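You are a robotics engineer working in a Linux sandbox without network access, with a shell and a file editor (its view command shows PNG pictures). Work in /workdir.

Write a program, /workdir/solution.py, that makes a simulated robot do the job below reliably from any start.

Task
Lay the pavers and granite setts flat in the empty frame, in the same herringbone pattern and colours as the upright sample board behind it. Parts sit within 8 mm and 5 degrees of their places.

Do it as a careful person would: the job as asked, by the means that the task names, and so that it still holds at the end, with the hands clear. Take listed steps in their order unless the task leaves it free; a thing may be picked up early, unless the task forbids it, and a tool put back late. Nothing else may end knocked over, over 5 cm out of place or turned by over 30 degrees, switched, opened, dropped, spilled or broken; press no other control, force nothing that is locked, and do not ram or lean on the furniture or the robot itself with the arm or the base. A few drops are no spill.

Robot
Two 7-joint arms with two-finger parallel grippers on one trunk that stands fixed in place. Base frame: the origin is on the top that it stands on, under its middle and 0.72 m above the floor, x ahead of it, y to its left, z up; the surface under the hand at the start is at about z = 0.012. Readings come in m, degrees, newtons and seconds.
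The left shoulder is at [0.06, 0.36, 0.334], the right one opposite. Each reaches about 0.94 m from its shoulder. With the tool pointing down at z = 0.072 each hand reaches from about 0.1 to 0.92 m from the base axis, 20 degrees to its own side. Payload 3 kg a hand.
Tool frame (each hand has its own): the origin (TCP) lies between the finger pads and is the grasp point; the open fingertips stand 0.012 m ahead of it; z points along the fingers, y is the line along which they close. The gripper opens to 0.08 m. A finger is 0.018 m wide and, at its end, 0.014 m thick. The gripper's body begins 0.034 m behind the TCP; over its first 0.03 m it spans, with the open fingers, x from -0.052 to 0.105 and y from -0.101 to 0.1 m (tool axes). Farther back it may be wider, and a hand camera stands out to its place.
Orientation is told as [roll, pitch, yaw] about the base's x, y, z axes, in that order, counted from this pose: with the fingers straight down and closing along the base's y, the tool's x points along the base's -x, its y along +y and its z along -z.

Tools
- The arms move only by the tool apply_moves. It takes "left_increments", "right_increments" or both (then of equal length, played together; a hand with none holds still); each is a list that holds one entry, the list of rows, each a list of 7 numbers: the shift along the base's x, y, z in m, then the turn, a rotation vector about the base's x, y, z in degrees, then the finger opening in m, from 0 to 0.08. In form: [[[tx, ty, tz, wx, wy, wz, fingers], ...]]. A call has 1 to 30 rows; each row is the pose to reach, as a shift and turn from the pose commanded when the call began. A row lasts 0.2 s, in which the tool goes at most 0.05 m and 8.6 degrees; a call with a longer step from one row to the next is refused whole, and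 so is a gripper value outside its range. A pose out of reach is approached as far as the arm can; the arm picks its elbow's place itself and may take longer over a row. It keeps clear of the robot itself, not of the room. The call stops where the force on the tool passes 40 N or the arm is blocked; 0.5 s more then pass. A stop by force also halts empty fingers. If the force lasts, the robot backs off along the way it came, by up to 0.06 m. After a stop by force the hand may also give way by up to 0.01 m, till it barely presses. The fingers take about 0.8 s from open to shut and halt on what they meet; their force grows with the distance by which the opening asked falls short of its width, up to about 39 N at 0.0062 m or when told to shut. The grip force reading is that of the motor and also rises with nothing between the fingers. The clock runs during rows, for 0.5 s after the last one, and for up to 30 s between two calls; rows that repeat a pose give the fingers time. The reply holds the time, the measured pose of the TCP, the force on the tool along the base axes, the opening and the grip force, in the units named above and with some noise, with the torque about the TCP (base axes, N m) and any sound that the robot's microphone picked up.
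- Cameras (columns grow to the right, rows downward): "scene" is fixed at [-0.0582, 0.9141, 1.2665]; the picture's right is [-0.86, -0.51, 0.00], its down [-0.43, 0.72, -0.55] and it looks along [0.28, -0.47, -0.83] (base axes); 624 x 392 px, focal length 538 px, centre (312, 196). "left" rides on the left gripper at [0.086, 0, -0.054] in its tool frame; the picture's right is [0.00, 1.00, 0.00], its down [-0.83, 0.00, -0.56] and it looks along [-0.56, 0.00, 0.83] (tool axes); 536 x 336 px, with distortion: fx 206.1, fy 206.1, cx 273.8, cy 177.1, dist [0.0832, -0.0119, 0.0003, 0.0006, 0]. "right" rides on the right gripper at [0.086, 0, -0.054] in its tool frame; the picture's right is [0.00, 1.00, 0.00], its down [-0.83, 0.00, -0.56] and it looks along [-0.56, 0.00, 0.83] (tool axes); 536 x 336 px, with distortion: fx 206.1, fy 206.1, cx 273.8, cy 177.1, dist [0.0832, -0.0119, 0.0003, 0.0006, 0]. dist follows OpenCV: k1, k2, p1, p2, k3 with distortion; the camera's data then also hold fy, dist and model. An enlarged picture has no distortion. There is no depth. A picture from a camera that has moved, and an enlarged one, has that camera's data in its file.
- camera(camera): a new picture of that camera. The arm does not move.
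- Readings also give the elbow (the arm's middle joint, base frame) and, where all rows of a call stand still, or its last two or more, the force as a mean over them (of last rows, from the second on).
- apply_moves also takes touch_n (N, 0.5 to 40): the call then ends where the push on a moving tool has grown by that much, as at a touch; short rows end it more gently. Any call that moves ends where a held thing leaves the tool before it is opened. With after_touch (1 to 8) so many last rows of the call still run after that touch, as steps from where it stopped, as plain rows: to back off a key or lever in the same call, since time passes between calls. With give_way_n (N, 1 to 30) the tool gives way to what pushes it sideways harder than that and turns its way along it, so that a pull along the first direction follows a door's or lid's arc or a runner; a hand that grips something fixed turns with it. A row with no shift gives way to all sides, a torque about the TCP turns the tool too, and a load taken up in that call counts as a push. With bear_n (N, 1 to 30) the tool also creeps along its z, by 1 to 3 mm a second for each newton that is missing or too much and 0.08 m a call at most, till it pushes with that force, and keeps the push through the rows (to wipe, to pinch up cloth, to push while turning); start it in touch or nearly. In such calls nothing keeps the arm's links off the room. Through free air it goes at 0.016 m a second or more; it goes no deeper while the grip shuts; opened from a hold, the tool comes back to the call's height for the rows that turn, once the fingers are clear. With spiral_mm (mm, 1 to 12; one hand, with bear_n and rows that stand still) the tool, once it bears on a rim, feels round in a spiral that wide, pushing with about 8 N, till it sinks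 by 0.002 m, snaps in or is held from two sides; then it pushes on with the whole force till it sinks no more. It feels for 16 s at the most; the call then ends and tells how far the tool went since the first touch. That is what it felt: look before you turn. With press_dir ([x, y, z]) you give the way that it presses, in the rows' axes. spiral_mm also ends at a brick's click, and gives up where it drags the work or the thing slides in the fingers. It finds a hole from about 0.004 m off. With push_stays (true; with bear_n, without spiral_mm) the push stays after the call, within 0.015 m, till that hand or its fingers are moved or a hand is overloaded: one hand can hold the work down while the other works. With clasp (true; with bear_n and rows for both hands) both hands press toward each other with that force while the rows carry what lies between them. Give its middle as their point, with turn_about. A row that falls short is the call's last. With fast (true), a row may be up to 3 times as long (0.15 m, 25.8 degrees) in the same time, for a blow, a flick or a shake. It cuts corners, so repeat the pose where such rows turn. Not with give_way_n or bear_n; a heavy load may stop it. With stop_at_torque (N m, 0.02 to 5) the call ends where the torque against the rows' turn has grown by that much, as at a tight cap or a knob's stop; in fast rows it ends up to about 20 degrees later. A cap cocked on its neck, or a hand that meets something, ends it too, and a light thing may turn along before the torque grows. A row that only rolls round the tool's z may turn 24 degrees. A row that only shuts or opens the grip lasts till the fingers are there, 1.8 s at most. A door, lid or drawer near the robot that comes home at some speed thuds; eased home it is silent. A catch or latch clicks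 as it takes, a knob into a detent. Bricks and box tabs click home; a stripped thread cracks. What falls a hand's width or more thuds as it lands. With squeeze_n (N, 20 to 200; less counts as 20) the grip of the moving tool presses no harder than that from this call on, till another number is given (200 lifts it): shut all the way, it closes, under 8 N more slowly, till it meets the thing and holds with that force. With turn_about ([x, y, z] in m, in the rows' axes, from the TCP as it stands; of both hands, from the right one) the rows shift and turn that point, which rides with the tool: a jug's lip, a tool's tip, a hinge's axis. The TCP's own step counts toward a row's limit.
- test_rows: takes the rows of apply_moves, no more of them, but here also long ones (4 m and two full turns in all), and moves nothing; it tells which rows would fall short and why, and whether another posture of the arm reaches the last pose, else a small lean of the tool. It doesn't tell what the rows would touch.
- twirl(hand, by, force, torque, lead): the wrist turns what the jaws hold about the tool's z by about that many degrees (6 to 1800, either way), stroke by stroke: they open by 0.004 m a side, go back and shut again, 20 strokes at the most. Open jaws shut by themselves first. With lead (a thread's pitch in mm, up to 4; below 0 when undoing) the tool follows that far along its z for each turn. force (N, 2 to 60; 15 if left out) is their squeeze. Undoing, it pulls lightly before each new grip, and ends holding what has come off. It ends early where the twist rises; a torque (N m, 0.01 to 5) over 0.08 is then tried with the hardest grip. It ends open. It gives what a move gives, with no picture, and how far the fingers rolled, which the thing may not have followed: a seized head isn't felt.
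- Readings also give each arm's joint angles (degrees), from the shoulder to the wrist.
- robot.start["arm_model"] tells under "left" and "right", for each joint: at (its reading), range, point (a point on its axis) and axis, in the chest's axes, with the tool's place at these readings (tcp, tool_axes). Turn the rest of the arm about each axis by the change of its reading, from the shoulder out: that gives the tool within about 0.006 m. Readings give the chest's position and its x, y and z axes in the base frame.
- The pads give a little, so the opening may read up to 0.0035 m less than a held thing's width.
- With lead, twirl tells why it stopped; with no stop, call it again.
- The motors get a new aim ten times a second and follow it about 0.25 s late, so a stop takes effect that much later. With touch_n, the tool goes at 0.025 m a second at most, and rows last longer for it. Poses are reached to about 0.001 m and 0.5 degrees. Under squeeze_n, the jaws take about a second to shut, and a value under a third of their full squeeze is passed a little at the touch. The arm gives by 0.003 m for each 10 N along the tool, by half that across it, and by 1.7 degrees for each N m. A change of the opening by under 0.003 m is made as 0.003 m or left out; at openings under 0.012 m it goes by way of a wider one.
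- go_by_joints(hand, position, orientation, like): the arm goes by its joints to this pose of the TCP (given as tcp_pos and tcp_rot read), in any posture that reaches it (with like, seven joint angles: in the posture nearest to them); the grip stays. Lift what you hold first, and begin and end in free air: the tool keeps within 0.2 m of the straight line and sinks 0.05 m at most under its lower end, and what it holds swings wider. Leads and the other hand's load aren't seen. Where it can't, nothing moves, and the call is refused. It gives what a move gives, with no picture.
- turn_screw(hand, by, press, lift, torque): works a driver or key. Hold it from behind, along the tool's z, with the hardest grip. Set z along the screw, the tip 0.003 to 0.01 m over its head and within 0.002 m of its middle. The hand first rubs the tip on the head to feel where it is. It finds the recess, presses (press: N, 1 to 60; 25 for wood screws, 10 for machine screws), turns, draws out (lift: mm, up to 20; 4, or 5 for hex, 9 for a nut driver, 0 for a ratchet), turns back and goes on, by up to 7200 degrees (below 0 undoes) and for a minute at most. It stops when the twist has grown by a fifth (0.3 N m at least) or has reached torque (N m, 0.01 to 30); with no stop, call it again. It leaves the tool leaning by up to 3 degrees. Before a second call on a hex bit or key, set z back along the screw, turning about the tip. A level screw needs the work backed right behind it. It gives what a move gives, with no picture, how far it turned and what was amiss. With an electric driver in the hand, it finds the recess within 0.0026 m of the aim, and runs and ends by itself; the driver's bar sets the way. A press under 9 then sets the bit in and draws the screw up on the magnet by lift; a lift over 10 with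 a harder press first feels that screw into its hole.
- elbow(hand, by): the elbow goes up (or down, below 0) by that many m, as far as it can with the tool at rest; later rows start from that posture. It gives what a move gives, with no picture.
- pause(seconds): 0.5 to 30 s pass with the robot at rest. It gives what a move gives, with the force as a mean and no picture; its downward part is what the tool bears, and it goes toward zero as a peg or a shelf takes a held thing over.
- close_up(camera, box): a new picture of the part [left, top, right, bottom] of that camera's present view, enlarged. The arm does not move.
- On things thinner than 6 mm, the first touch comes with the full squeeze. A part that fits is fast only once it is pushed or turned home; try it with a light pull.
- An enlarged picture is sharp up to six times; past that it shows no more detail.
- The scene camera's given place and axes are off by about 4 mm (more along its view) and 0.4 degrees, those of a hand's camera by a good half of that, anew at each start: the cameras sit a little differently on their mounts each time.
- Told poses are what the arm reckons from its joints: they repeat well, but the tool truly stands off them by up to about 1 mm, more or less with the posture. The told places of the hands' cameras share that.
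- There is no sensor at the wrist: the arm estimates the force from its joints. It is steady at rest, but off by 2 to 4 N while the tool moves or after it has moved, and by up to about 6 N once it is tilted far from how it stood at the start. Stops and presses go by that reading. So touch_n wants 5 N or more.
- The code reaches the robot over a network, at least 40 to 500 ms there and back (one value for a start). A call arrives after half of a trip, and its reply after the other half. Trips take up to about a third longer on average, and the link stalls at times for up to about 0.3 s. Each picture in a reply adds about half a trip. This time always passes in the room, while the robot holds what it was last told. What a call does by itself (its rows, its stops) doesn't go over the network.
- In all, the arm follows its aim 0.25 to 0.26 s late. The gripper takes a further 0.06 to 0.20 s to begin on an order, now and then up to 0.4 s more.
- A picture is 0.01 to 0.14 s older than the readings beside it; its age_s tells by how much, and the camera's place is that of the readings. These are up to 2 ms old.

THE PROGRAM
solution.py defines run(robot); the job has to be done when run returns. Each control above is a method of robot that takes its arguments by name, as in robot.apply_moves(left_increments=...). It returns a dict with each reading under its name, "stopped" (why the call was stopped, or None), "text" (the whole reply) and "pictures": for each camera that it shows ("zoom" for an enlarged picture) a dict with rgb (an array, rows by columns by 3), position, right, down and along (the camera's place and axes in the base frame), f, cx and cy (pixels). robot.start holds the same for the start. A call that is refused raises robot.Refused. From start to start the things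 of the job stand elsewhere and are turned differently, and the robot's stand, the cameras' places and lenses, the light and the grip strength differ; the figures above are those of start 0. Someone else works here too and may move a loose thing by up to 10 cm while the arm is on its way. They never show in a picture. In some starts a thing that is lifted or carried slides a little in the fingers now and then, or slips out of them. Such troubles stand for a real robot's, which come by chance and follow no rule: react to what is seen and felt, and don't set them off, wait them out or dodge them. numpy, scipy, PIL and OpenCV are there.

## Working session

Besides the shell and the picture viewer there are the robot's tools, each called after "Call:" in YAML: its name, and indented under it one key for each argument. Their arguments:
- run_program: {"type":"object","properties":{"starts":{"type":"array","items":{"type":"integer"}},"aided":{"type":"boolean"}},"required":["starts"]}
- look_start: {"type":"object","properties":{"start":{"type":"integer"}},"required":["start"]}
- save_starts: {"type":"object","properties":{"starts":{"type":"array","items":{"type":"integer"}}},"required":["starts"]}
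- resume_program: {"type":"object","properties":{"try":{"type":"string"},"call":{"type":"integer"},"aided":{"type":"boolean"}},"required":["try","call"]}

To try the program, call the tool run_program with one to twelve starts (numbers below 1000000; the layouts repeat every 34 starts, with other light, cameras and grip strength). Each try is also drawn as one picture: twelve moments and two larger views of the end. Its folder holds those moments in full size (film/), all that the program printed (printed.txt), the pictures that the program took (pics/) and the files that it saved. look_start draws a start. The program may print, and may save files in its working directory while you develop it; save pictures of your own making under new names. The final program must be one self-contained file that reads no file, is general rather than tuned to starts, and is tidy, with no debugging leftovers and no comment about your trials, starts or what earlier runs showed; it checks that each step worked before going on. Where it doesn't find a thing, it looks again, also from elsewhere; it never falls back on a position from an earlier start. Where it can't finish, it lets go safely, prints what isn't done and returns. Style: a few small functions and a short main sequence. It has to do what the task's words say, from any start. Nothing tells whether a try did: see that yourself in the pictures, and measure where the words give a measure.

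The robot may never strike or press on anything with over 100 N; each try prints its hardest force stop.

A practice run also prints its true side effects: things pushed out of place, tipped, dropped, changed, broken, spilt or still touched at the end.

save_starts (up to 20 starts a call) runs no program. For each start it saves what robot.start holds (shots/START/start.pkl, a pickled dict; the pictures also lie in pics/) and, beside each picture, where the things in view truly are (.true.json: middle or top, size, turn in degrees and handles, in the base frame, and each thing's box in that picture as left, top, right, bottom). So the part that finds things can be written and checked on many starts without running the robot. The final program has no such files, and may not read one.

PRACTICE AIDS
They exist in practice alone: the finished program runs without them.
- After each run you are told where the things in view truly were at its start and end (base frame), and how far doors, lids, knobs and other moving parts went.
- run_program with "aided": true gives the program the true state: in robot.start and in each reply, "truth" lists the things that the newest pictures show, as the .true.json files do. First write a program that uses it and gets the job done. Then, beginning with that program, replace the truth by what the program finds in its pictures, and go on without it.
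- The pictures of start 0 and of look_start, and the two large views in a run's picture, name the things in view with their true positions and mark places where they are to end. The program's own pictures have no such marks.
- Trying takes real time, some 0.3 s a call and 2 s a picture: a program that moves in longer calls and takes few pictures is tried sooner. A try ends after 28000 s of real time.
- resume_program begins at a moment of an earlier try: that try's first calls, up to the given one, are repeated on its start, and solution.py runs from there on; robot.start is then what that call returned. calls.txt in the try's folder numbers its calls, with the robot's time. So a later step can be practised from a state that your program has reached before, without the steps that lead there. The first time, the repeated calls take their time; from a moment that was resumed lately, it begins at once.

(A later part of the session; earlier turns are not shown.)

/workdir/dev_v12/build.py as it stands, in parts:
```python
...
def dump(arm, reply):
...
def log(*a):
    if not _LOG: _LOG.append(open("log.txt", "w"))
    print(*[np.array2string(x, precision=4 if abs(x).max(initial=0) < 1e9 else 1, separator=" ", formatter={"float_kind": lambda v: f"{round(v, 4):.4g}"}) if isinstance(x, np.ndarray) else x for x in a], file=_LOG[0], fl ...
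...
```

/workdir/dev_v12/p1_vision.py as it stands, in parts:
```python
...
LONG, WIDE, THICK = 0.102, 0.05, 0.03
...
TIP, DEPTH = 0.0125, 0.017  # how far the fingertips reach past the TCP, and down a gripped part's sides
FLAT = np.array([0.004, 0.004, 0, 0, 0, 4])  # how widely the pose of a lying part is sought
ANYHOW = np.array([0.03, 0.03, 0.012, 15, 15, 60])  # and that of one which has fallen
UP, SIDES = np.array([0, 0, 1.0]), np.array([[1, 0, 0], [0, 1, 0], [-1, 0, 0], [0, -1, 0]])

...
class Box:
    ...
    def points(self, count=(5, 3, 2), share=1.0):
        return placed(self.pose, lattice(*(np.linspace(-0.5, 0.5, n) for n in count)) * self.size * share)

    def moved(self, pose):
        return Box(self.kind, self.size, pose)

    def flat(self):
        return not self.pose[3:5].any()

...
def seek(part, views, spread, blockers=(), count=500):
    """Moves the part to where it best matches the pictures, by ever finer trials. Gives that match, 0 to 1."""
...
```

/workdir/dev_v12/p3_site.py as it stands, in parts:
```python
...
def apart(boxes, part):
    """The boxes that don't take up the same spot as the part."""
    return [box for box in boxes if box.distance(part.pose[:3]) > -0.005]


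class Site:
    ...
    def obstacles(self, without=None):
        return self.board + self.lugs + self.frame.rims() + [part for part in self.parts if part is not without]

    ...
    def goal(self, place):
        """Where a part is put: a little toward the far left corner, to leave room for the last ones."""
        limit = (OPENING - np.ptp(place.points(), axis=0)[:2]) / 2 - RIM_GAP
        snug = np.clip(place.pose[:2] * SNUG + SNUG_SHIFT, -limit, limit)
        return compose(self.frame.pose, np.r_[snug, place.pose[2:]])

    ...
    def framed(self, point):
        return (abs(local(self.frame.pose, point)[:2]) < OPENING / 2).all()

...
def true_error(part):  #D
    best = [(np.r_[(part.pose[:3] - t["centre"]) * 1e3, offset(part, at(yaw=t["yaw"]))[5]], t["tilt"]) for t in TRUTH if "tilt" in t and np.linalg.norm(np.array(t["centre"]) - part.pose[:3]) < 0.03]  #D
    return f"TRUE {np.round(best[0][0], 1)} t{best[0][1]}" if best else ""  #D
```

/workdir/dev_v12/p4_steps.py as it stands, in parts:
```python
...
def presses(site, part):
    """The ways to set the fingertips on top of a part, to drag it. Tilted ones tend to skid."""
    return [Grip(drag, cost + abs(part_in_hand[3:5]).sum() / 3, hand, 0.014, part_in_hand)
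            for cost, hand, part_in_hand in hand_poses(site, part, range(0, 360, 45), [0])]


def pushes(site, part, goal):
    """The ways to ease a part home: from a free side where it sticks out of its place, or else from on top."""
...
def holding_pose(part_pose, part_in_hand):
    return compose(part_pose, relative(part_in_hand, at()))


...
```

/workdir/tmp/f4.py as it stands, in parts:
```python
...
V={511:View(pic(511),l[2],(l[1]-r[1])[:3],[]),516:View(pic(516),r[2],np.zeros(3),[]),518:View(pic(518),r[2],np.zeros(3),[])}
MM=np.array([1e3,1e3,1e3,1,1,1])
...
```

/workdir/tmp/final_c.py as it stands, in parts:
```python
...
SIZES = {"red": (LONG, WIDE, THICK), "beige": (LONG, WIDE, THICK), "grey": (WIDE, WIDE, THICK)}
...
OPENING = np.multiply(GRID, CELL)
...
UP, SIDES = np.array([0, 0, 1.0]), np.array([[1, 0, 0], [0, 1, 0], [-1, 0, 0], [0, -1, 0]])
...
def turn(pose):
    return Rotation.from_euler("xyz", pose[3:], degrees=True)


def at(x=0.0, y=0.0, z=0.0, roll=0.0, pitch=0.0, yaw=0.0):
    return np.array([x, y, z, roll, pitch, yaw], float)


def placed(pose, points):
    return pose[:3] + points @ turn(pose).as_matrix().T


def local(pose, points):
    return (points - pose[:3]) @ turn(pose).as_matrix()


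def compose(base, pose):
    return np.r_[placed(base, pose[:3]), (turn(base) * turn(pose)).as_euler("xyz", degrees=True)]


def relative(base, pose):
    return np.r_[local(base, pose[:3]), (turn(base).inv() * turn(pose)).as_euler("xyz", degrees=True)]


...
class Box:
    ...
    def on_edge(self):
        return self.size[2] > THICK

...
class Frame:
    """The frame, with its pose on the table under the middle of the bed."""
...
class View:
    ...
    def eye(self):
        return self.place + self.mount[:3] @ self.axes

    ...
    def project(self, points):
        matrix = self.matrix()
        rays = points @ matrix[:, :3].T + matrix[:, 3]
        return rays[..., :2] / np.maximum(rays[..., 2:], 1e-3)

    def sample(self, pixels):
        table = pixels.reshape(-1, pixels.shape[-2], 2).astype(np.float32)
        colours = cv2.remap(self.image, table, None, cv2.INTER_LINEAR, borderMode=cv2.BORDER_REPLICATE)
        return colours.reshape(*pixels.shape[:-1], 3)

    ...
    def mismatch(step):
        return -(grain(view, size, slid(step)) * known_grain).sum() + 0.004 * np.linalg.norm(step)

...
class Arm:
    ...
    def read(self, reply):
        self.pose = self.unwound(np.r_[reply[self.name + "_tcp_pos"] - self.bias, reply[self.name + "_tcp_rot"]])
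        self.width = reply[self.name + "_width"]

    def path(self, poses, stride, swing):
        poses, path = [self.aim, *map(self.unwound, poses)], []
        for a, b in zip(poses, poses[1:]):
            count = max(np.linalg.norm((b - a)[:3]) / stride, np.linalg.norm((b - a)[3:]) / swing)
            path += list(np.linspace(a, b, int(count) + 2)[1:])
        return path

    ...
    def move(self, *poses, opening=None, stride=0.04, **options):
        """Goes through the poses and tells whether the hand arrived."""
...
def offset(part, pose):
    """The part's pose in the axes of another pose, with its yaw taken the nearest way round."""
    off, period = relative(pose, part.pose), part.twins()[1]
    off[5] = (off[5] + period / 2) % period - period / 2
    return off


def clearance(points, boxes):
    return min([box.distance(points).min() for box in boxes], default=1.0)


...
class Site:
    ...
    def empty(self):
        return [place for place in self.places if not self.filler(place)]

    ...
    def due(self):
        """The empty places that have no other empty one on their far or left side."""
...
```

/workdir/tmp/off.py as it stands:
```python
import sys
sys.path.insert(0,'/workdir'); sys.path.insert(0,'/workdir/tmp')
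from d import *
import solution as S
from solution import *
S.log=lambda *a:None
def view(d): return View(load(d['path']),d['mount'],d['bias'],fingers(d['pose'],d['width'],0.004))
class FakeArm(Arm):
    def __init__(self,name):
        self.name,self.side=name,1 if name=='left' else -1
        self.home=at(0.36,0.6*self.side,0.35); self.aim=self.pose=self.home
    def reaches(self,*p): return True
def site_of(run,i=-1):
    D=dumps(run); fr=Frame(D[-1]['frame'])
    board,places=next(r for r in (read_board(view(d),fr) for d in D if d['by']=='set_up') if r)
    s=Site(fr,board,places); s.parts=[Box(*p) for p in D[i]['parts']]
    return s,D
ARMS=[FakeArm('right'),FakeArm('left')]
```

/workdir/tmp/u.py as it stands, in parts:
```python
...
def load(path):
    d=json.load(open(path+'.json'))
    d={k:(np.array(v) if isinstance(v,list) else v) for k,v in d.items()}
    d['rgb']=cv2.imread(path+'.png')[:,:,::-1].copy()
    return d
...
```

```bash
cd /workdir && ls dev; grep -n "def grain" -A26 dev/p1_vision.py; grep -n "def observe" -A36 dev/p3*.py; grep -n "def pushes" -A16 dev/p*.py; grep -n "def nudges" -A8 dev/p*.py; cat tmp/inject.txt; cat tmp/rep.sh; grep -n "def put" -A16 dev/p*.py
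```

```text
build.py
p1_vision.py
p2_arm.py
p3_site.py
p4_steps.py
p5_main.py
t_drag.py
t_drag2.py
t_drag3.py
t_inject.py
t_rel.py
t_res.py
t_stuck.py
t_top.py
285:def grain(view, size, pose):
286-    """The fine mottling that the picture shows on the top of a part at this pose."""
287-    x, y = np.meshgrid(*[np.arange(0.004, side - 0.004, 0.001) - side / 2 for side in size[:2]])
288-    light = view.sample(view.project(placed(pose, np.dstack([x, y, 0 * x + size[2] / 2]))))[..., 0]
289-    fine = cv2.GaussianBlur(light, (0, 0), 0.8) - cv2.GaussianBlur(light, (0, 0), 3)
290-    fine = np.tanh(fine / (2 * np.median(abs(fine)) + 1e-6))
291-    return fine / (np.linalg.norm(fine) + 1e-6)
292-
293-
294-def follow(view, size, pose, known_grain):
295-    """Finds where a part with this grain has slid to between the jaws. Gives its pose."""
296-    def slid(step):
297-        return compose(pose, at(step[0] / 1000, 0, step[1] / 1000, pitch=step[2]))
298-
299-    def mismatch(step):
300-        return -(grain(view, size, slid(step)) * known_grain).sum() + 0.004 * np.linalg.norm(step)
301-
302-    rough = min(lattice(np.arange(-7.5, 8, 1.5), np.arange(-15, 2, 1.5), np.arange(-20, 21, 2.5)), key=mismatch)
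303-    best = minimize(mismatch, rough, method="Nelder-Mead",
304-                    options={"initial_simplex": rough + np.eye(4, 3), "xatol": 0.05, "fatol": 0.001})
305-    return slid(best.x)
116:    def observe(self, views, centre, reach):
117-        """Checks the known parts around centre against the pictures and adds those that are new in the last one."""
118-        def in_sight(part):
119-            seen = views[-1].sees(part.points()[1::2], apart(self.obstacles(), part)).mean() > 0.75
120-            return seen and abs(part.pose[:2] - centre[:2]).max() < reach
121-
122-        known = [part for part in self.parts if in_sight(part)]
123-        fresh = [Box(kind, SIZES[kind], pose - at(z=THICK / 2)) for level in (0, BED)
124-                 for _, kind, pose in rectangles(views[-1], np.r_[centre[:2], level + THICK], reach, SIZES)
125-                 if self.framed(pose[:3]) == (level == BED)]
126-        self.parts = [part for part in self.parts if part not in known]
127-        tall = [part for part in known if not part.flat()]
128-        scores = {part: seek(part, views, FLAT, self.obstacles() + apart(tall, part)) + 0.1 * (part in known)
129-                  for part in known + list(filter(in_sight, fresh))}
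130-        for part in sorted(scores, key=scores.get, reverse=True):
131-            doubtful = self.framed(part.pose[:3]) and part.kind not in self.missing()  # bare bed can look like a paver
132-            if scores[part] > (0.66 if doubtful else 0.52) and clearance(part.points(share=0.7), self.obstacles()) > 0:
133-                self.parts.append(part)
134-                log("  kept" if part in known else "  new", part.kind, part.pose, round(scores[part], 2), true_error(part))  #D
135-            elif part in known: log("  lost", part.kind, part.pose, round(scores[part], 2), true_error(part))  #D
136-
137-    def search(self, views, centre):
138-        """Looks around centre for missing parts that lean on something, lie on top of it or stand on edge."""
139-        for kind in set(self.missing()):
140-            guesses = [Box(kind, np.take(SIZES[kind], axes), at(*centre[:2], 0.04)) for axes in ([0, 1, 2], [0, 2, 1])]
141-            scores = [seek(part, views, ANYHOW, self.near(part), 10000) for part in guesses]
142-            for part, score in zip(guesses, scores): log("  SEARCH", kind, part.size[2], part.pose, round(score, 2), true_error(part))  #D
143-            if max(scores) > 0.52:
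144-                self.parts.append(guesses[np.argmax(scores)])
145-#D
146-#D
147-def true_error(part):  #D
148-    best = [(np.r_[(part.pose[:3] - t["centre"]) * 1e3, offset(part, at(yaw=t["yaw"]))[5]], t["tilt"]) for t in TRUTH if "tilt" in t and np.linalg.norm(np.array(t["centre"]) - part.pose[:3]) < 0.03]  #D
149-    return f"TRUE {np.round(best[0][0], 1)} t{best[0][1]}" if best else ""  #D
dev/p4_steps.py:60:def pushes(site, part, goal):
dev/p4_steps.py-61-    """The ways to ease a part home: from a free side where it sticks out of its place, or else from on top."""
dev/p4_steps.py-62-    found = presses(site, part)
dev/p4_steps.py-63-    for yaw, side in itertools.product(range(0, 360, 90), (-1, 1)):
dev/p4_steps.py-64-        across, along = np.roll(part.size[:2], yaw // 90)
dev/p4_steps.py-65-        beside = compose(at(yaw=yaw), at(side * (across / 2 + 0.009), 0, THICK / 2 + TIP - 0.01))
dev/p4_steps.py-66-        hand, opening = compose(compose(part.pose, beside), at(side * 0.004)), along - 0.036
dev/p4_steps.py-67-        tips = tip_points(hand, opening)
dev/p4_steps.py-68-        sticks_out = (side * local(compose(goal, beside), tips)[:, 0]).max() - 0.013
dev/p4_steps.py-69-        if sticks_out > 0.002 and clearance(np.r_[tips, body_points(hand)], site.near(part)) > 0.0015:
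dev/p4_steps.py-70-            found.append(Grip(shove, -4 - 500 * sticks_out, hand, opening, relative(beside, at())))
dev/p4_steps.py-71-    return found
dev/p4_steps.py-72-
dev/p4_steps.py-73-
dev/p4_steps.py-74-def rakes(site, part, goal):
dev/p4_steps.py-75-    """The ways to move a part aside: from on top, or with the back of a finger behind it."""
dev/p4_steps.py-76-    found = presses(site, part)
dev/p4_steps.py:124:def nudges(site):
dev/p4_steps.py-125-    """The moves of parts that lie on the bed nearly in their place."""
dev/p4_steps.py-126-    offsets = [(part, goal, offset(part, goal)) for part, goal in layings(site)]
dev/p4_steps.py-127-    return [(part, np.r_[goal[:5], part.pose[5] - off[5]]) for part, goal, off in offsets
dev/p4_steps.py-128-            if site.framed(part.pose[:3]) and np.linalg.norm(off[:2]) < 0.025 and abs(off[5]) < 25]
dev/p4_steps.py-129-
dev/p4_steps.py-130-
dev/p4_steps.py-131-def clearings(site):
dev/p4_steps.py-132-    """The moves that take a part which is askew or in the way to a free spot on the table."""


_put, _rng = put, np.random.default_rng()
def put(site, arm, part, load, goal):
    if arm.holds(part) and site.framed(goal[:3]) and _rng.random() < 0.25 and len(DROPS) < 5:
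        start, end = (over(site, hand, part, load[0]) for hand in (arm.aim, holding_pose(goal, load[0])))
        way = arm.path([start, *route(site, start, end)], 0.02, 7.5)
        ks = [k for k in range(len(way) - 1) if clearance(way[k][None, :3] * (1, 1, 0) + (0, 0, 0.02), site.obstacles()) < 0.03] or [0]
        k = _rng.choice(ks); DROPS.append(k)
        arm.move(start, *way[:k + 1:3], way[k]); arm.move(way[k + 1], opening=0.06); arm.move(arm.aim, opening=0)
        arm.look(); log("DROP", part.kind, arm.pose, [(t["name"], t["centre"], t["yaw"], t["tilt"]) for t in TRUTH if "tilt" in t and t["name"][0] in "rbg" and all(np.linalg.norm(b.pose[:3] - t["centre"]) > 0.006 for b in site.parts)])
        return False
    return _put(site, arm, part, load, goal)
DROPS = []
# usage: rep.sh RUN  -> unusual events only
for f in /workdir/runs/$1_start*/log.txt; do echo "== $f $(grep -c ^MOVE $f) moves, $(grep ^PUT $f | tail -1 | sed 's/.*left/left/')"; grep -E "SLIP|DROP|lost|NO CH|CRASH|Error|passed its|left the tool|blocked|SEARCH|MISSING|MOVE (nud|clea|shi)" $f | sed 's/err \[.*\] w/w/; s/(.* hand)://; s/the force on the tool//' | cut -c1-${2:-170} | head -${3:-25}; done
dev/p4_steps.py:251:def put(site, arm, part, load, goal):
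dev/p4_steps.py-252-    """Carries the held part to the goal, allowing for a slide in the fingers. Tells whether it got there."""
dev/p4_steps.py-253-    part_in_hand, known_grain = load
dev/p4_steps.py-254-    start, end = (over(site, hand, part, part_in_hand) for hand in (arm.aim, holding_pose(goal, part_in_hand)))
dev/p4_steps.py-255-    if not (arm.holds(part) and arm.move(start, *(route(site, start, end) if abs(start - end)[1] > 0.03 else [end]))):
dev/p4_steps.py-256-        return False
dev/p4_steps.py-257-    pose = follow(arm.look(), part.size, compose(arm.pose, part_in_hand), known_grain)
dev/p4_steps.py-258-    log("  held", 0, relative(compose(arm.pose, part_in_hand), pose) * MM, true_error(part.moved(pose)))  #D
dev/p4_steps.py-259-    return lower(site, arm, part, relative(arm.pose, pose), goal)
dev/p4_steps.py-260-
dev/p4_steps.py-261-
dev/p4_steps.py-262-def topple(arm):
dev/p4_steps.py-263-    """Tips the part that stands between the open fingers over onto its face."""
dev/p4_steps.py-264-    arm.move(arm.aim + at(z=0.002), opening=0.08)
dev/p4_steps.py-265-    arc = [compose(arm.aim, at(0, y, z)) for y, z in ((0.024, 0), (0.04, 0.012), (0.056, 0.017))]
dev/p4_steps.py-266-    arm.move(*arc, stride=0.003, touch_n=15)
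dev/p4_steps.py-267-
```

```bash
cd /workdir && cp tmp/final_c.py tmp/old_c.py && python3 - <<'E'
p='dev/p1_vision.py'; s=open(p).read()
i=s.index('def grain(view'); j=s.index('    def mismatch(step):')
s=s[:i]+'''def jaw_line(view, pose):
    """The axis of a held part that runs from one jaw to the other."""
    return np.round(view.axes[0] @ turn(pose).as_matrix())


def grain(view, size, pose):
    """The fine mottling on the top and the near end of a held part, each weighted by how large it looks."""
    across, faces = jaw_line(view, pose), []
    for normal in (UP, np.cross(UP, across)):
        axes = np.array([across, np.cross(normal, across)])
        ticks = np.meshgrid(*[np.arange(0.004, side - 0.004, 0.001) - side / 2 for side in abs(axes) @ size])
        pixels = view.project(placed(pose, np.dstack(ticks) @ axes + normal * size / 2))
        area = cv2.contourArea(pixels[[0, -1, -1, 0], [0, 0, -1, -1]].astype(np.float32), oriented=True)
        light = view.sample(pixels)[..., 0]
        fine = cv2.GaussianBlur(light, (0, 0), 0.8) - cv2.GaussianBlur(light, (0, 0), 3)
        fine = np.tanh(fine / (2 * np.median(abs(fine)) + 1e-6))
        faces += [fine.ravel() * np.sqrt(max(area, 1) / fine.size)]
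    return np.concatenate(faces) / (np.linalg.norm(np.concatenate(faces)) + 1e-6)


def follow(view, size, pose, known_grain):
    """Finds where a part with this grain has slid to between the jaws. Gives its pose."""
    across = jaw_line(view, pose)

    def slid(step):
        return compose(pose, np.r_[(step[0] * np.cross(across, UP) + step[1] * UP) / 1000, step[2] * across])

'''+s[j:]
s=s.replace("return -(grain(view, size, slid(step)) * known_grain).sum() + 0.004","return -grain(view, size, slid(step)) @ known_grain + 0.004")
open(p,'w').write(s)
E
python3 dev/build.py && cd tmp && cat > f6.py <<'E'
from off import *
import old_c as O
import pickle,sys,time
from multiprocessing import Pool
np.set_printoptions(precision=1,suppress=True,linewidth=200)
P=pickle.load(open('pairs.pkl','rb'))
def true(d,pose):
    T=[t for t in d['truth'] if 'foot_top_z' in t and np.linalg.norm(np.array(t['centre'])-pose[:3])<0.02]
    return (np.array(T[0]['centre'])-pose[:3],(T[0]['foot_top_z'][1]-T[0]['foot_top_z'][0])*1e3) if T else (np.full(3,np.nan),np.nan)
def one(i):
    run,a,b=P[i]; size=np.array(SIZES[b['kind']]); va,vb=view(a),view(b)
    if abs(a['width']-0.05)>0.004: size=size[[0,2,1]]
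    pa,pb=compose(a['pose'],b['in_hand']),compose(b['pose'],b['in_hand'])
    t=time.time(); new=follow(vb,size,pb,grain(va,size,pa)); t=time.time()-t
    old=O.follow(vb,size,pb,O.grain(va,size,pa))
    tb=true(b,pb)
    return (i,run,b['kind'],round(relative(b['in_hand'],at())[4]),round(b['in_hand'][5]),(old[:3]-pb[:3]-tb[0])*1e3,(new[:3]-pb[:3]-tb[0])*1e3,old[3:5],new[3:5],tb[1],tb[0]*1e3,t)
if __name__=='__main__':
    idx=[i for i,(r,a,b) in enumerate(P) if abs(relative(b['in_hand'],at())[4])>5 or i%3==0 or np.linalg.norm(true(b,compose(b['pose'],b['in_hand']))[0])>0.003]
    print(len(idx),flush=True)
    with Pool(2) as p: R=p.map(one,idx,4)
    pickle.dump(R,open('f6.pkl','wb'))
E
python3 - <<'E'
import sys; sys.path.insert(0,'/workdir/tmp')
import os; os.chdir('/workdir/tmp')
from f6 import *
for i in (0,1,5):
    run,a,b=P[i]; va=view(a); pa=compose(a['pose'],b['in_hand']); size=np.array(SIZES[b['kind']])
    across=jaw_line(va,pa)
    for normal in (UP,np.cross(UP,across)):
        axes=np.array([across,np.cross(normal,across)])
        ticks = np.meshgrid(*[np.arange(0.004, side - 0.004, 0.001) - side / 2 for side in abs(axes) @ size])
        pixels = va.project(placed(pa, np.dstack(ticks) @ axes + normal * size / 2))
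        print(b['kind'],across,normal,local(pa,va.eye())*1e3,cv2.contourArea(pixels[[0, -1, -1, 0], [0, 0, -1, -1]].astype(np.float32), oriented=True))
    print(one(i))
E
```

```text
1027 lines
grey [-1. -0.  0.] [0. 0. 1.] [  2.6 -86.9  66.6] 5255.529228231055
grey [-1. -0.  0.] [ 0. -1.  0.] [  2.6 -86.9  66.6] 3439.3915946305497
(0, '021_start34', 'grey', 0, -90, array([-1.3,  0.6, -0.7]), array([-1.3,  0.6, -0.7]), array([-0. ,  0.1]), array([0.3, 0.2]), 31.0, array([ 1.3, -0.6,  1. ]), 1.3694581985473633)
beige [-0.  1. -0.] [0. 0. 1.] [-84.8   0.3  67. ] 14263.765231625875
beige [-0.  1. -0.] [-1.  0.  0.] [-84.8   0.3  67. ] 3347.7261036644923
(1, '021_start34', 'beige', 0, 0, array([-0.4,  1.2, -0. ]), array([-0.3,  1.2, -0.1]), array([-0.2,  0.1]), array([-0.2,  0.1]), 30.0, array([ 0.5, -1.2, -0.3]), 1.6874070167541504)
red [-0.  1. -0.] [0. 0. 1.] [-85.    0.   66.9] 14242.378115206957
red [-0.  1. -0.] [-1.  0.  0.] [-85.    0.   66.9] 3361.7936272975057
(5, '021_start34', 'red', 0, 0, array([-1.1, -0.2, -0.1]), array([-1.2,  0.3,  0.1]), array([ 0.2, -0.3]), array([ 0.2, -0.2]), 31.0, array([ 1.1,  0.1, -0.2]), 1.705847978591919)
```

```bash
cd /workdir/tmp && (OMP_NUM_THREADS=1 python3 f6.py && cat > f7.py <<'E'
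import pickle,numpy as np
np.set_printoptions(precision=1,suppress=True,linewidth=200)
R=[r for r in pickle.load(open('f6.pkl','rb')) if not np.isnan(r[9])]
for name,k in (('old',5),('new',6)):
    E=np.array([r[k] for r in R]); e=np.linalg.norm(E,axis=1); print(name,len(R),'sd',E.std(0).round(2),'pct',np.percentile(e,[50,90,99,100]).round(2))
for r in R:
    if max(np.linalg.norm(r[5]),np.linalg.norm(r[6]))>2.6 or np.linalg.norm(r[5]-r[6])>1.3 or abs(r[7]-r[8]).max()>1.5: print(*r[:5],'old',r[5],r[7],'new',r[6],r[8],'h',round(r[9]),'true',r[10])
E
python3 f7.py)
```

```text
423
old 389 sd [0.9 0.9 0.6] pct [1.1 2.1 3.5 4.4]
new 389 sd [0.8 0.8 0.5] pct [1.1 1.9 3.5 4.8]
16 021_start34 grey 30 0 old [-1.2  1.  -1. ] [-0.  -0.3] new [-0.7  0.9 -1.1] [-0. -2.] h 30 true [ 0.7 -0.9  0.9]
22 021_start35 red 0 0 old [-0.4 -2.8 -0.1] [-0.1  0.1] new [-0.4 -2.6  0.1] [-0.1  0.3] h 31 true [ 0.4  3.6 -0.1]
27 021_start35 beige 0 0 old [-1.8 -2.8 -0. ] [0.1 0.1] new [-2.2 -2.8  0.2] [0.1 0.4] h 30 true [1.8 2.8 0.3]
30 021_start35 grey 0 0 old [-1.8 -2.5 -0.2] [ 0.1 -0.1] new [-2.2 -2.5 -0. ] [ 0.1 -0. ] h 30 true [2.  2.5 0.1]
48 021_start37 red 0 0 old [ 0.3 -0.3  0.8] [ 0.2 -2.4] new [0.3 0.8 0.1] [ 0.2 -2.9] h 36 true [-0.3 -0.6 -2. ]
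69 021_start41 beige 0 0 old [-2.  -2.8  0.3] [-0.2 -0.1] new [-2.1 -2.8  0.4] [-0.2 -0. ] h 30 true [ 2.2  2.8 -0.1]
72 021_start41 red 0 0 old [-0.9 -2.7  0.4] [ 0.2 -0.3] new [-0.9 -2.2  0.6] [ 0.2 -0.2] h 30 true [ 0.9  2.4 -0.4]
76 021_start41 grey 0 90 old [-1.6 -2.  -0. ] [-0.2 -0.1] new [-1.7 -3.   0. ] [ 0.5 -0.1] h 31 true [ 1.6  3.  -0. ]
79 021_start41 beige 0 -180 old [-2.5 -3.3  1.1] [ 0.  -0.1] new [-1.6 -3.3  0.6] [0.  0.2] h 32 true [ 2.3  3.3 -0.8]
89 021_start42 red 0 -180 old [-1.4  2.4  0.3] [-0.2 -0.4] new [-1.4  1.5 -0.3] [-0.2 -0. ] h 30 true [ 1.4 -1.5 -5.8]
152 025_start36 grey -15 -90 old [ 0.2 -0.8  0.5] [-0.1  1.2] new [ 0.7 -0.4  0.1] [-3.8 -0.3] h 33 true [-0.8  0.5 -2.9]
171 025_start46 grey 0 -90 old [ 1.4 -0.9 -0.5] [ 0.  -0.1] new [-0.2 -0.3  0.3] [-0.3  0. ] h 30 true [-1.4  0.3  0.1]
174 025_start46 grey 0 90 old [-0.9  0.2  1. ] [ 0.1 -0.6] new [ 0.3 -0.2  0.2] [ 0.2 -0.1] h 31 true [1.  0.2 0.3]
192 025_start47 red 0 0 old [-1.2 -2.2 -0.8] [-0.1 -0.4] new [-1.2 -1.2 -0.3] [-0.1 -0.1] h 30 true [1.2 2.6 0.2]
201 025_start47 grey 0 0 old [ 2.1 -0.7 -1.2] [0.1 7.1] new [-0.3 -0.7 -0.5] [0.1 0.3] h 30 true [0.  0.7 0.4]
204 025_start47 grey 0 0 old [-0.3 -0.4  0. ] [0.2 5.8] new [-1.5 -0.4  0.5] [0.2 0.8] h 30 true [ 0.5  0.4 -0.1]
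216 025_start73 beige 0 -180 old [-1.2  0.1  0.9] [-0.1 -6.6] new [-2.7  0.1  1.7] [-0.1 -7. ] h 42 true [ 0.8 -0.1 -5.5]
237 025_start75 red 0 0 old [1.9 1.7 0.6] [-0.1  0.2] new [1.9 1.7 0.5] [-0.1  0.1] h 31 true [-1.9 -2.4 -0.5]
300 028_start27 grey 38 90 old [2.6 0.3 1.9] [ 0.1 -1.5] new [ 3.  -0.3  1. ] [0.4 0.2] h 30 true [-2.6  0.3 -1. ]
436 030_start58 grey 15 0 old [-0.9 -0.4 -0.4] [-0.1  0.6] new [ 0.1 -0.4 -1.2] [-0.1 -0.1] h 31 true [-0.5  0.4 -3.2]
485 030_start64 red -15 0 old [ 1.5 -2.4  0.1] [ 0.3 -0.3] new [1.5 0.1 0.8] [0.3 0.1] h 30 true [-1.5 -0.5 -0.1]
502 030_start65 red 0 0 old [-1.5 -2.  -0.8] [-0.1  0. ] new [-1.5 -1.6 -0.6] [-0.1  0.2] h 31 true [1.5 3.2 0.4]
536 032_start196 red 0 0 old [-0.  -1.9 -0.2] [0.  0.6] new [ 0.  -0.5 -1.2] [-0.  -0.2] h 31 true [-0.   0.8 -8.6]
555 032_start26 grey -15 -90 old [-0.5  0.5 -1.1] [0.2 0.1] new [-1.7  0.1 -0.8] [-0.2  0. ] h 30 true [ 0.5 -0.1  0.5]
594 033_start6 red 0 0 old [0.6 1.3 1.1] [0.  0.6] new [ 0.6 -0.5  0.1] [-0.   0.2] h 31 true [-0.6 -0.5  0.2]
657 037_start215 beige -27 0 old [-4.3  0.2 -1.1] [0.1 0.8] new [-1.   0.2 -1.3] [0.1 0.7] h 31 true [ 0.4 -0.2  0.6]
675 037_start249 beige -27 0 old [1.8 0.1 0.2] [ 0.1 -0.2] new [-1.3  0.1  0.3] [ 0.1 -0.1] h 30 true [ 1.4 -0.1 -0.1]
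697 037_start274 grey -27 -180 old [ 0.4  0.2 -1.7] [-0.1  0.7] new [-1.3  0.2  0.4] [-0.1  0.1] h 30 true [ 2.3 -0.2 -0.2]
753 037_start301 grey -27 90 old [0.7 1.1 0. ] [ 0.1 -0. ] new [-1.1  2.   0.3] [0.4 0.1] h 30 true [-0.7 -2.  -0.1]
767 037_start314 grey 0 -90 old [-2.2 -0.4 -0.4] [0.  0.2] new [-0.5  0.2 -1.4] [0.4 0. ] h 31 true [ 2.2 -0.2 -3. ]
771 037_start314 grey -15 -90 old [-2.5 -1.3  0.7] [0.1 0.2] new [-2.1 -0.6  0.5] [0.3 0.1] h 30 true [ 2.5  0.6 -0.2]
807 041_start337 grey 0 -90 old [ 1.1  0.4 -0.6] [0.  0.5] new [ 0.3 -0.6 -0.2] [0.2 0.1] h 30 true [-1.1  0.6  0.1]
828 041_start341 red 0 0 old [0.4 1.4 2.2] [-0.2  0.2] new [ 0.4 -0.4  1.2] [-0.2 -0.4] h 30 true [-0.4 -0.3 -0.5]
838 041_start341 red 0 0 old [0.4 3.6 1.5] [0.  0.7] new [0.4 4.4 2. ] [0. 1.] h 30 true [-0.4 -2.9 -0.8]
855 041_start343 red 0 0 old [ 0.5 -3.4  0.9] [ 0.1 -0.2] new [ 0.5 -2.5  0.5] [0.1 0.2] h 31 true [-0.5  3.  -0.6]
927 042_start1 grey 0 90 old [-1.7  0.2  0.8] [0.  0.2] new [-0.7 -0.9  0.2] [-0.2  0.1] h 31 true [ 1.7  0.9 -0.8]
1012 042_start9 red 0 0 old [-0.4 -1.5  0.4] [ 0.1 -0.3] new [-0.4 -2.8  1.2] [ 0.1 -0. ] h 31 true [ 0.4  3.2 -0.9]
```

```bash
cd /workdir && python3 - <<'E'
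def sub(p,a,b):
    s=open(p).read(); assert s.count(a)==1,(p,a,s.count(a)); open(p,'w').write(s.replace(a,b))
sub('dev/p1_vision.py','''ANYHOW = np.array([0.03, 0.03, 0.012, 15, 15, 60])  # and that of one which has fallen
''','''LEANING = np.array([0.004, 0.004, 0.004, 8, 8, 4])  # that of one which may have caught on the rim
ANYHOW = np.array([0.03, 0.03, 0.012, 15, 15, 60])  # and that of one which has fallen
''')
sub('dev/p3_site.py','''    def observe(self, views, centre, reach):
''','''    def recheck(self, part, views, blockers):
        """Seeks a known part again, in the frame also as leaning. Gives the match, with a bonus for being known."""
        score = seek(part, views, FLAT, blockers)
        if self.framed(part.pose[:3]) and part.flat() and score < 0.8:
            leaning = part.moved(part.pose + at(z=0.005))
            better = seek(leaning, views, LEANING, blockers, 1500)
            if better > max(score + 0.12, 0.7) and leaning.pose[2] > part.pose[2] + 0.003:
                log("  LEANS", part.kind, leaning.pose, round(score, 2), round(better, 2), true_error(leaning))  #D
                part.pose, score = leaning.pose, better
        return score + 0.1

    def observe(self, views, centre, reach):
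''')
sub('dev/p3_site.py','''        scores = {part: seek(part, views, FLAT, self.obstacles() + apart(tall, part)) + 0.1 * (part in known)
                  for part in known + list(filter(in_sight, fresh))}
''','''        scores = {part: self.recheck(part, views, self.obstacles() + apart(tall, part)) for part in known}
        scores |= {part: seek(part, views, FLAT, self.obstacles() + apart(tall, part))
                   for part in filter(in_sight, fresh)}
''')
sub('dev/p4_steps.py','''    found = presses(site, part)
    for yaw, side in itertools.product(range(0, 360, 90), (-1, 1)):
        across, along = np.roll(part.size[:2], yaw // 90)
        beside = compose(at(yaw=yaw), at(side * (across / 2 + 0.009), 0, THICK / 2 + TIP - 0.01))
        hand, opening = compose(compose(part.pose, beside), at(side * 0.004)), along - 0.036
''','''    found, level = presses(site, part) if part.flat() else [], np.r_[part.pose[:2], goal[2:5], part.pose[5]]
    for yaw, side in itertools.product(range(0, 360, 90), (-1, 1)):
        across, along = np.roll(part.size[:2], yaw // 90)
        beside = compose(at(yaw=yaw), at(side * (across / 2 + 0.009), 0, THICK / 2 + TIP - 0.01))
        foot = (side * local(compose(level, beside), part.points()[::2])[:, 0]).max()
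        hand, opening = compose(compose(level, beside), at(side * (foot + 0.013))), along - 0.036
''')
E
grep -n "def layings" -A16 dev/p4_steps.py; grep -n "repeats" dev/p4_steps.py; diff <(cat dev/p5_main.py) dev/t_inject.py | head -30
```

```text
118:def layings(site):
119-    """The moves (part, goal) that fill a place which is due and clear."""
120-    loose, goals = site.loose(), [place.moved(site.goal(place)) for place in site.due()]
121-    return [(part, goal.pose) for goal in goals for part in loose if part.kind == goal.kind and part.flat()
122-            and clearance(goal.points((9, 5, 3)), [other for other in loose if other is not part]) > 0.003]
123-
124-
125-def nudges(site):
126-    """The moves of parts that lie on the bed nearly in their place."""
127-    offsets = [(part, goal, offset(part, goal)) for part, goal in layings(site)]
128-    return [(part, np.r_[goal[:5], part.pose[5] - off[5]]) for part, goal, off in offsets
129-            if site.framed(part.pose[:3]) and np.linalg.norm(off[:2]) < 0.025 and abs(off[5]) < 25]
130-
131-
132-def clearings(site):
133-    """The moves that take a part which is askew or in the way to a free spot on the table."""
134-    def room(part, spot):
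176:            repeats = sum(alike(other, grip) for other in tried)
177:            cost = grip.cost + arm.strain(grip.hand) + 3 * repeats - 3 * site.framed(part.pose[:3])
57a58,71
> 
> 
> _put, _rng = put, np.random.default_rng()
> def put(site, arm, part, load, goal):
>     if arm.holds(part) and site.framed(goal[:3]) and _rng.random() < 0.25 and len(DROPS) < 5:
>         start, end = (over(site, hand, part, load[0]) for hand in (arm.aim, holding_pose(goal, load[0])))
>         way = arm.path([start, *route(site, start, end)], 0.02, 7.5)
>         ks = [k for k in range(len(way) - 1) if clearance(way[k][None, :3] * (1, 1, 0) + (0, 0, 0.02), site.obstacles()) < 0.03] or [0]
>         k = _rng.choice(ks); DROPS.append(k)
>         arm.move(start, *way[:k + 1:3], way[k]); arm.move(way[k + 1], opening=0.06); arm.move(arm.aim, opening=0)
>         arm.look(); log("DROP", part.kind, arm.pose, [(t["name"], t["centre"], t["yaw"], t["tilt"]) for t in TRUTH if "tilt" in t and t["name"][0] in "rbg" and all(np.linalg.norm(b.pose[:3] - t["centre"]) > 0.006 for b in site.parts)])
>         return False
>     return _put(site, arm, part, load, goal)
> DROPS = []
```

```bash
cd /workdir && python3 - <<'E'
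def sub(p,a,b):
    s=open(p).read(); assert s.count(a)==1,(p,a,s.count(a)); open(p,'w').write(s.replace(a,b))
sub('dev/p4_steps.py','''def layings(site):
    """The moves (part, goal) that fill a place which is due and clear."""
    loose, goals = site.loose(), [place.moved(site.goal(place)) for place in site.due()]
    return [(part, goal.pose) for goal in goals for part in loose if part.kind == goal.kind and part.flat()
            and clearance(goal.points((9, 5, 3)), [other for other in loose if other is not part]) > 0.003]


def nudges(site):
    """The moves of parts that lie on the bed nearly in their place."""
    offsets = [(part, goal, offset(part, goal)) for part, goal in layings(site)]
    return [(part, np.r_[goal[:5], part.pose[5] - off[5]]) for part, goal, off in offsets
            if site.framed(part.pose[:3]) and np.linalg.norm(off[:2]) < 0.025 and abs(off[5]) < 25]
''','''def fillings(site):
    """The moves (part, goal) that would fill a place which is due and clear."""
    loose, goals = site.loose(), [place.moved(site.goal(place)) for place in site.due()]
    return [(part, goal.pose) for goal in goals for part in loose if part.kind == goal.kind and not part.on_edge()
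            and clearance(goal.points((9, 5, 3)), [other for other in loose if other is not part]) > 0.003]


def layings(site):
    return [(part, goal) for part, goal in fillings(site) if part.flat()]


def nudges(site):
    """The moves of parts that lie or lean nearly in their place."""
    offsets = [(part, goal, offset(part, goal)) for part, goal in fillings(site)]
    return [(part, np.r_[goal[:5], part.pose[5] - off[5]]) for part, goal, off in offsets
            if site.framed(part.pose[:3]) and np.linalg.norm(off[:3]) < 0.025 and abs(off[3:]).max() < 25]
''')
sub('dev/p4_steps.py','+ 3 * repeats - 3','+ 3 * repeats ** 2 - 3')
open('tmp/inject2.txt','w').write('''

_lower, _rng, DROPS = lower, np.random.default_rng(), []
def lower(site, arm, part, part_in_hand, goal):
    ok = _lower(site, arm, part, part_in_hand, goal)
    if ok and site.framed(goal[:3]) and compose(arm.pose, part_in_hand)[2] > 0.0425:
        pts = local(site.frame.pose, part.moved(goal).points())
        outs = [o for o in SIDES if (pts @ o).max() > abs(o[:2]) @ OPENING / 2 - 0.008]
        if outs and (len(DROPS) < 5 and _rng.random() < 0.5 or len(site.empty()) == 1 and len(DROPS) < 7):
            o = outs[_rng.integers(len(outs))]; d = abs(o[:2]) @ OPENING / 2 - (pts @ o).max() + _rng.uniform(0.001, 0.003)
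            DROPS.append(o); arm.move(arm.aim + at(*o * d), stride=0.003); log("DROP onto rim", part.kind, goal, o, round(d, 4))
    return ok
''')
open('dev/t_inject2.py','w').write(open('dev/p5_main.py').read()+open('tmp/inject2.txt').read())
E
sed -i 's/SLIP|DROP|lost/SLIP|DROP|LEANS|lost/' tmp/rep.sh
python3 dev/build.py dev/t_inject2.py && cd tmp && cat > f8.py <<'E'
exec(open('f4.py').read().split("for name,p0")[0])
s,D=site_of('037_start215'); s.frame=Frame(r[1]); s.board=[]; s.lugs=[]
S.log=print
for v in (511,516,518):
    s.parts=[p.moved(s.goal(p)) for p in s.places]
    s.observe([V[v]],np.array([0.35,0,0.03]),0.13)
    for p,g in nudges(s):
        print(v,'NUDGE',p.pose*MM,g*MM)
        for gr in pushes(s,p,g): print('   ',gr.action.__name__,round(gr.cost,1),gr.hand*MM,holding_pose(g,gr.part_in_hand)*MM)
E
python3 f8.py | grep -v kept
```

```text
1057 lines
(np.float64(0.9553571428571429), array([0.4, 0.2, 0. , 0. , 0. , 0. ]), array([-0.,  0., -0.,  0.,  0., -0.])) (np.float64(0.9642857142857143), array([ 0.4,  0.2,  0. ,  0. ,  0. , -0.2]), array([-0.,  0., -0., -0., -0.,  0.]))
  LEANS grey [  0.3  -0.    0.    6.3 -14.9   0.4] 0.64 0.85 
511 NUDGE [338.8  -1.4  32.4   6.3 -14.9   0.4] [348.6  -3.2  27.    0.    0.    0. ]
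    shove -7.0 [304.8  -1.6  44.5   0.    0.    0.4] [314.6  -3.3  44.5   0.    0.    0. ]
    shove -7.0 [ 304.8   -1.6   44.5    0.     0.  -179.6] [ 314.6   -3.3   44.5    0.     0.  -180. ]
  LEANS grey [  0.3   0.    0.1 -15.   -1.7   1.6] 0.64 0.77 
516 NUDGE [348.5   2.6  50.4 -15.   -1.7   1.6] [348.6  -3.2  27.    0.    0.    0. ]
```

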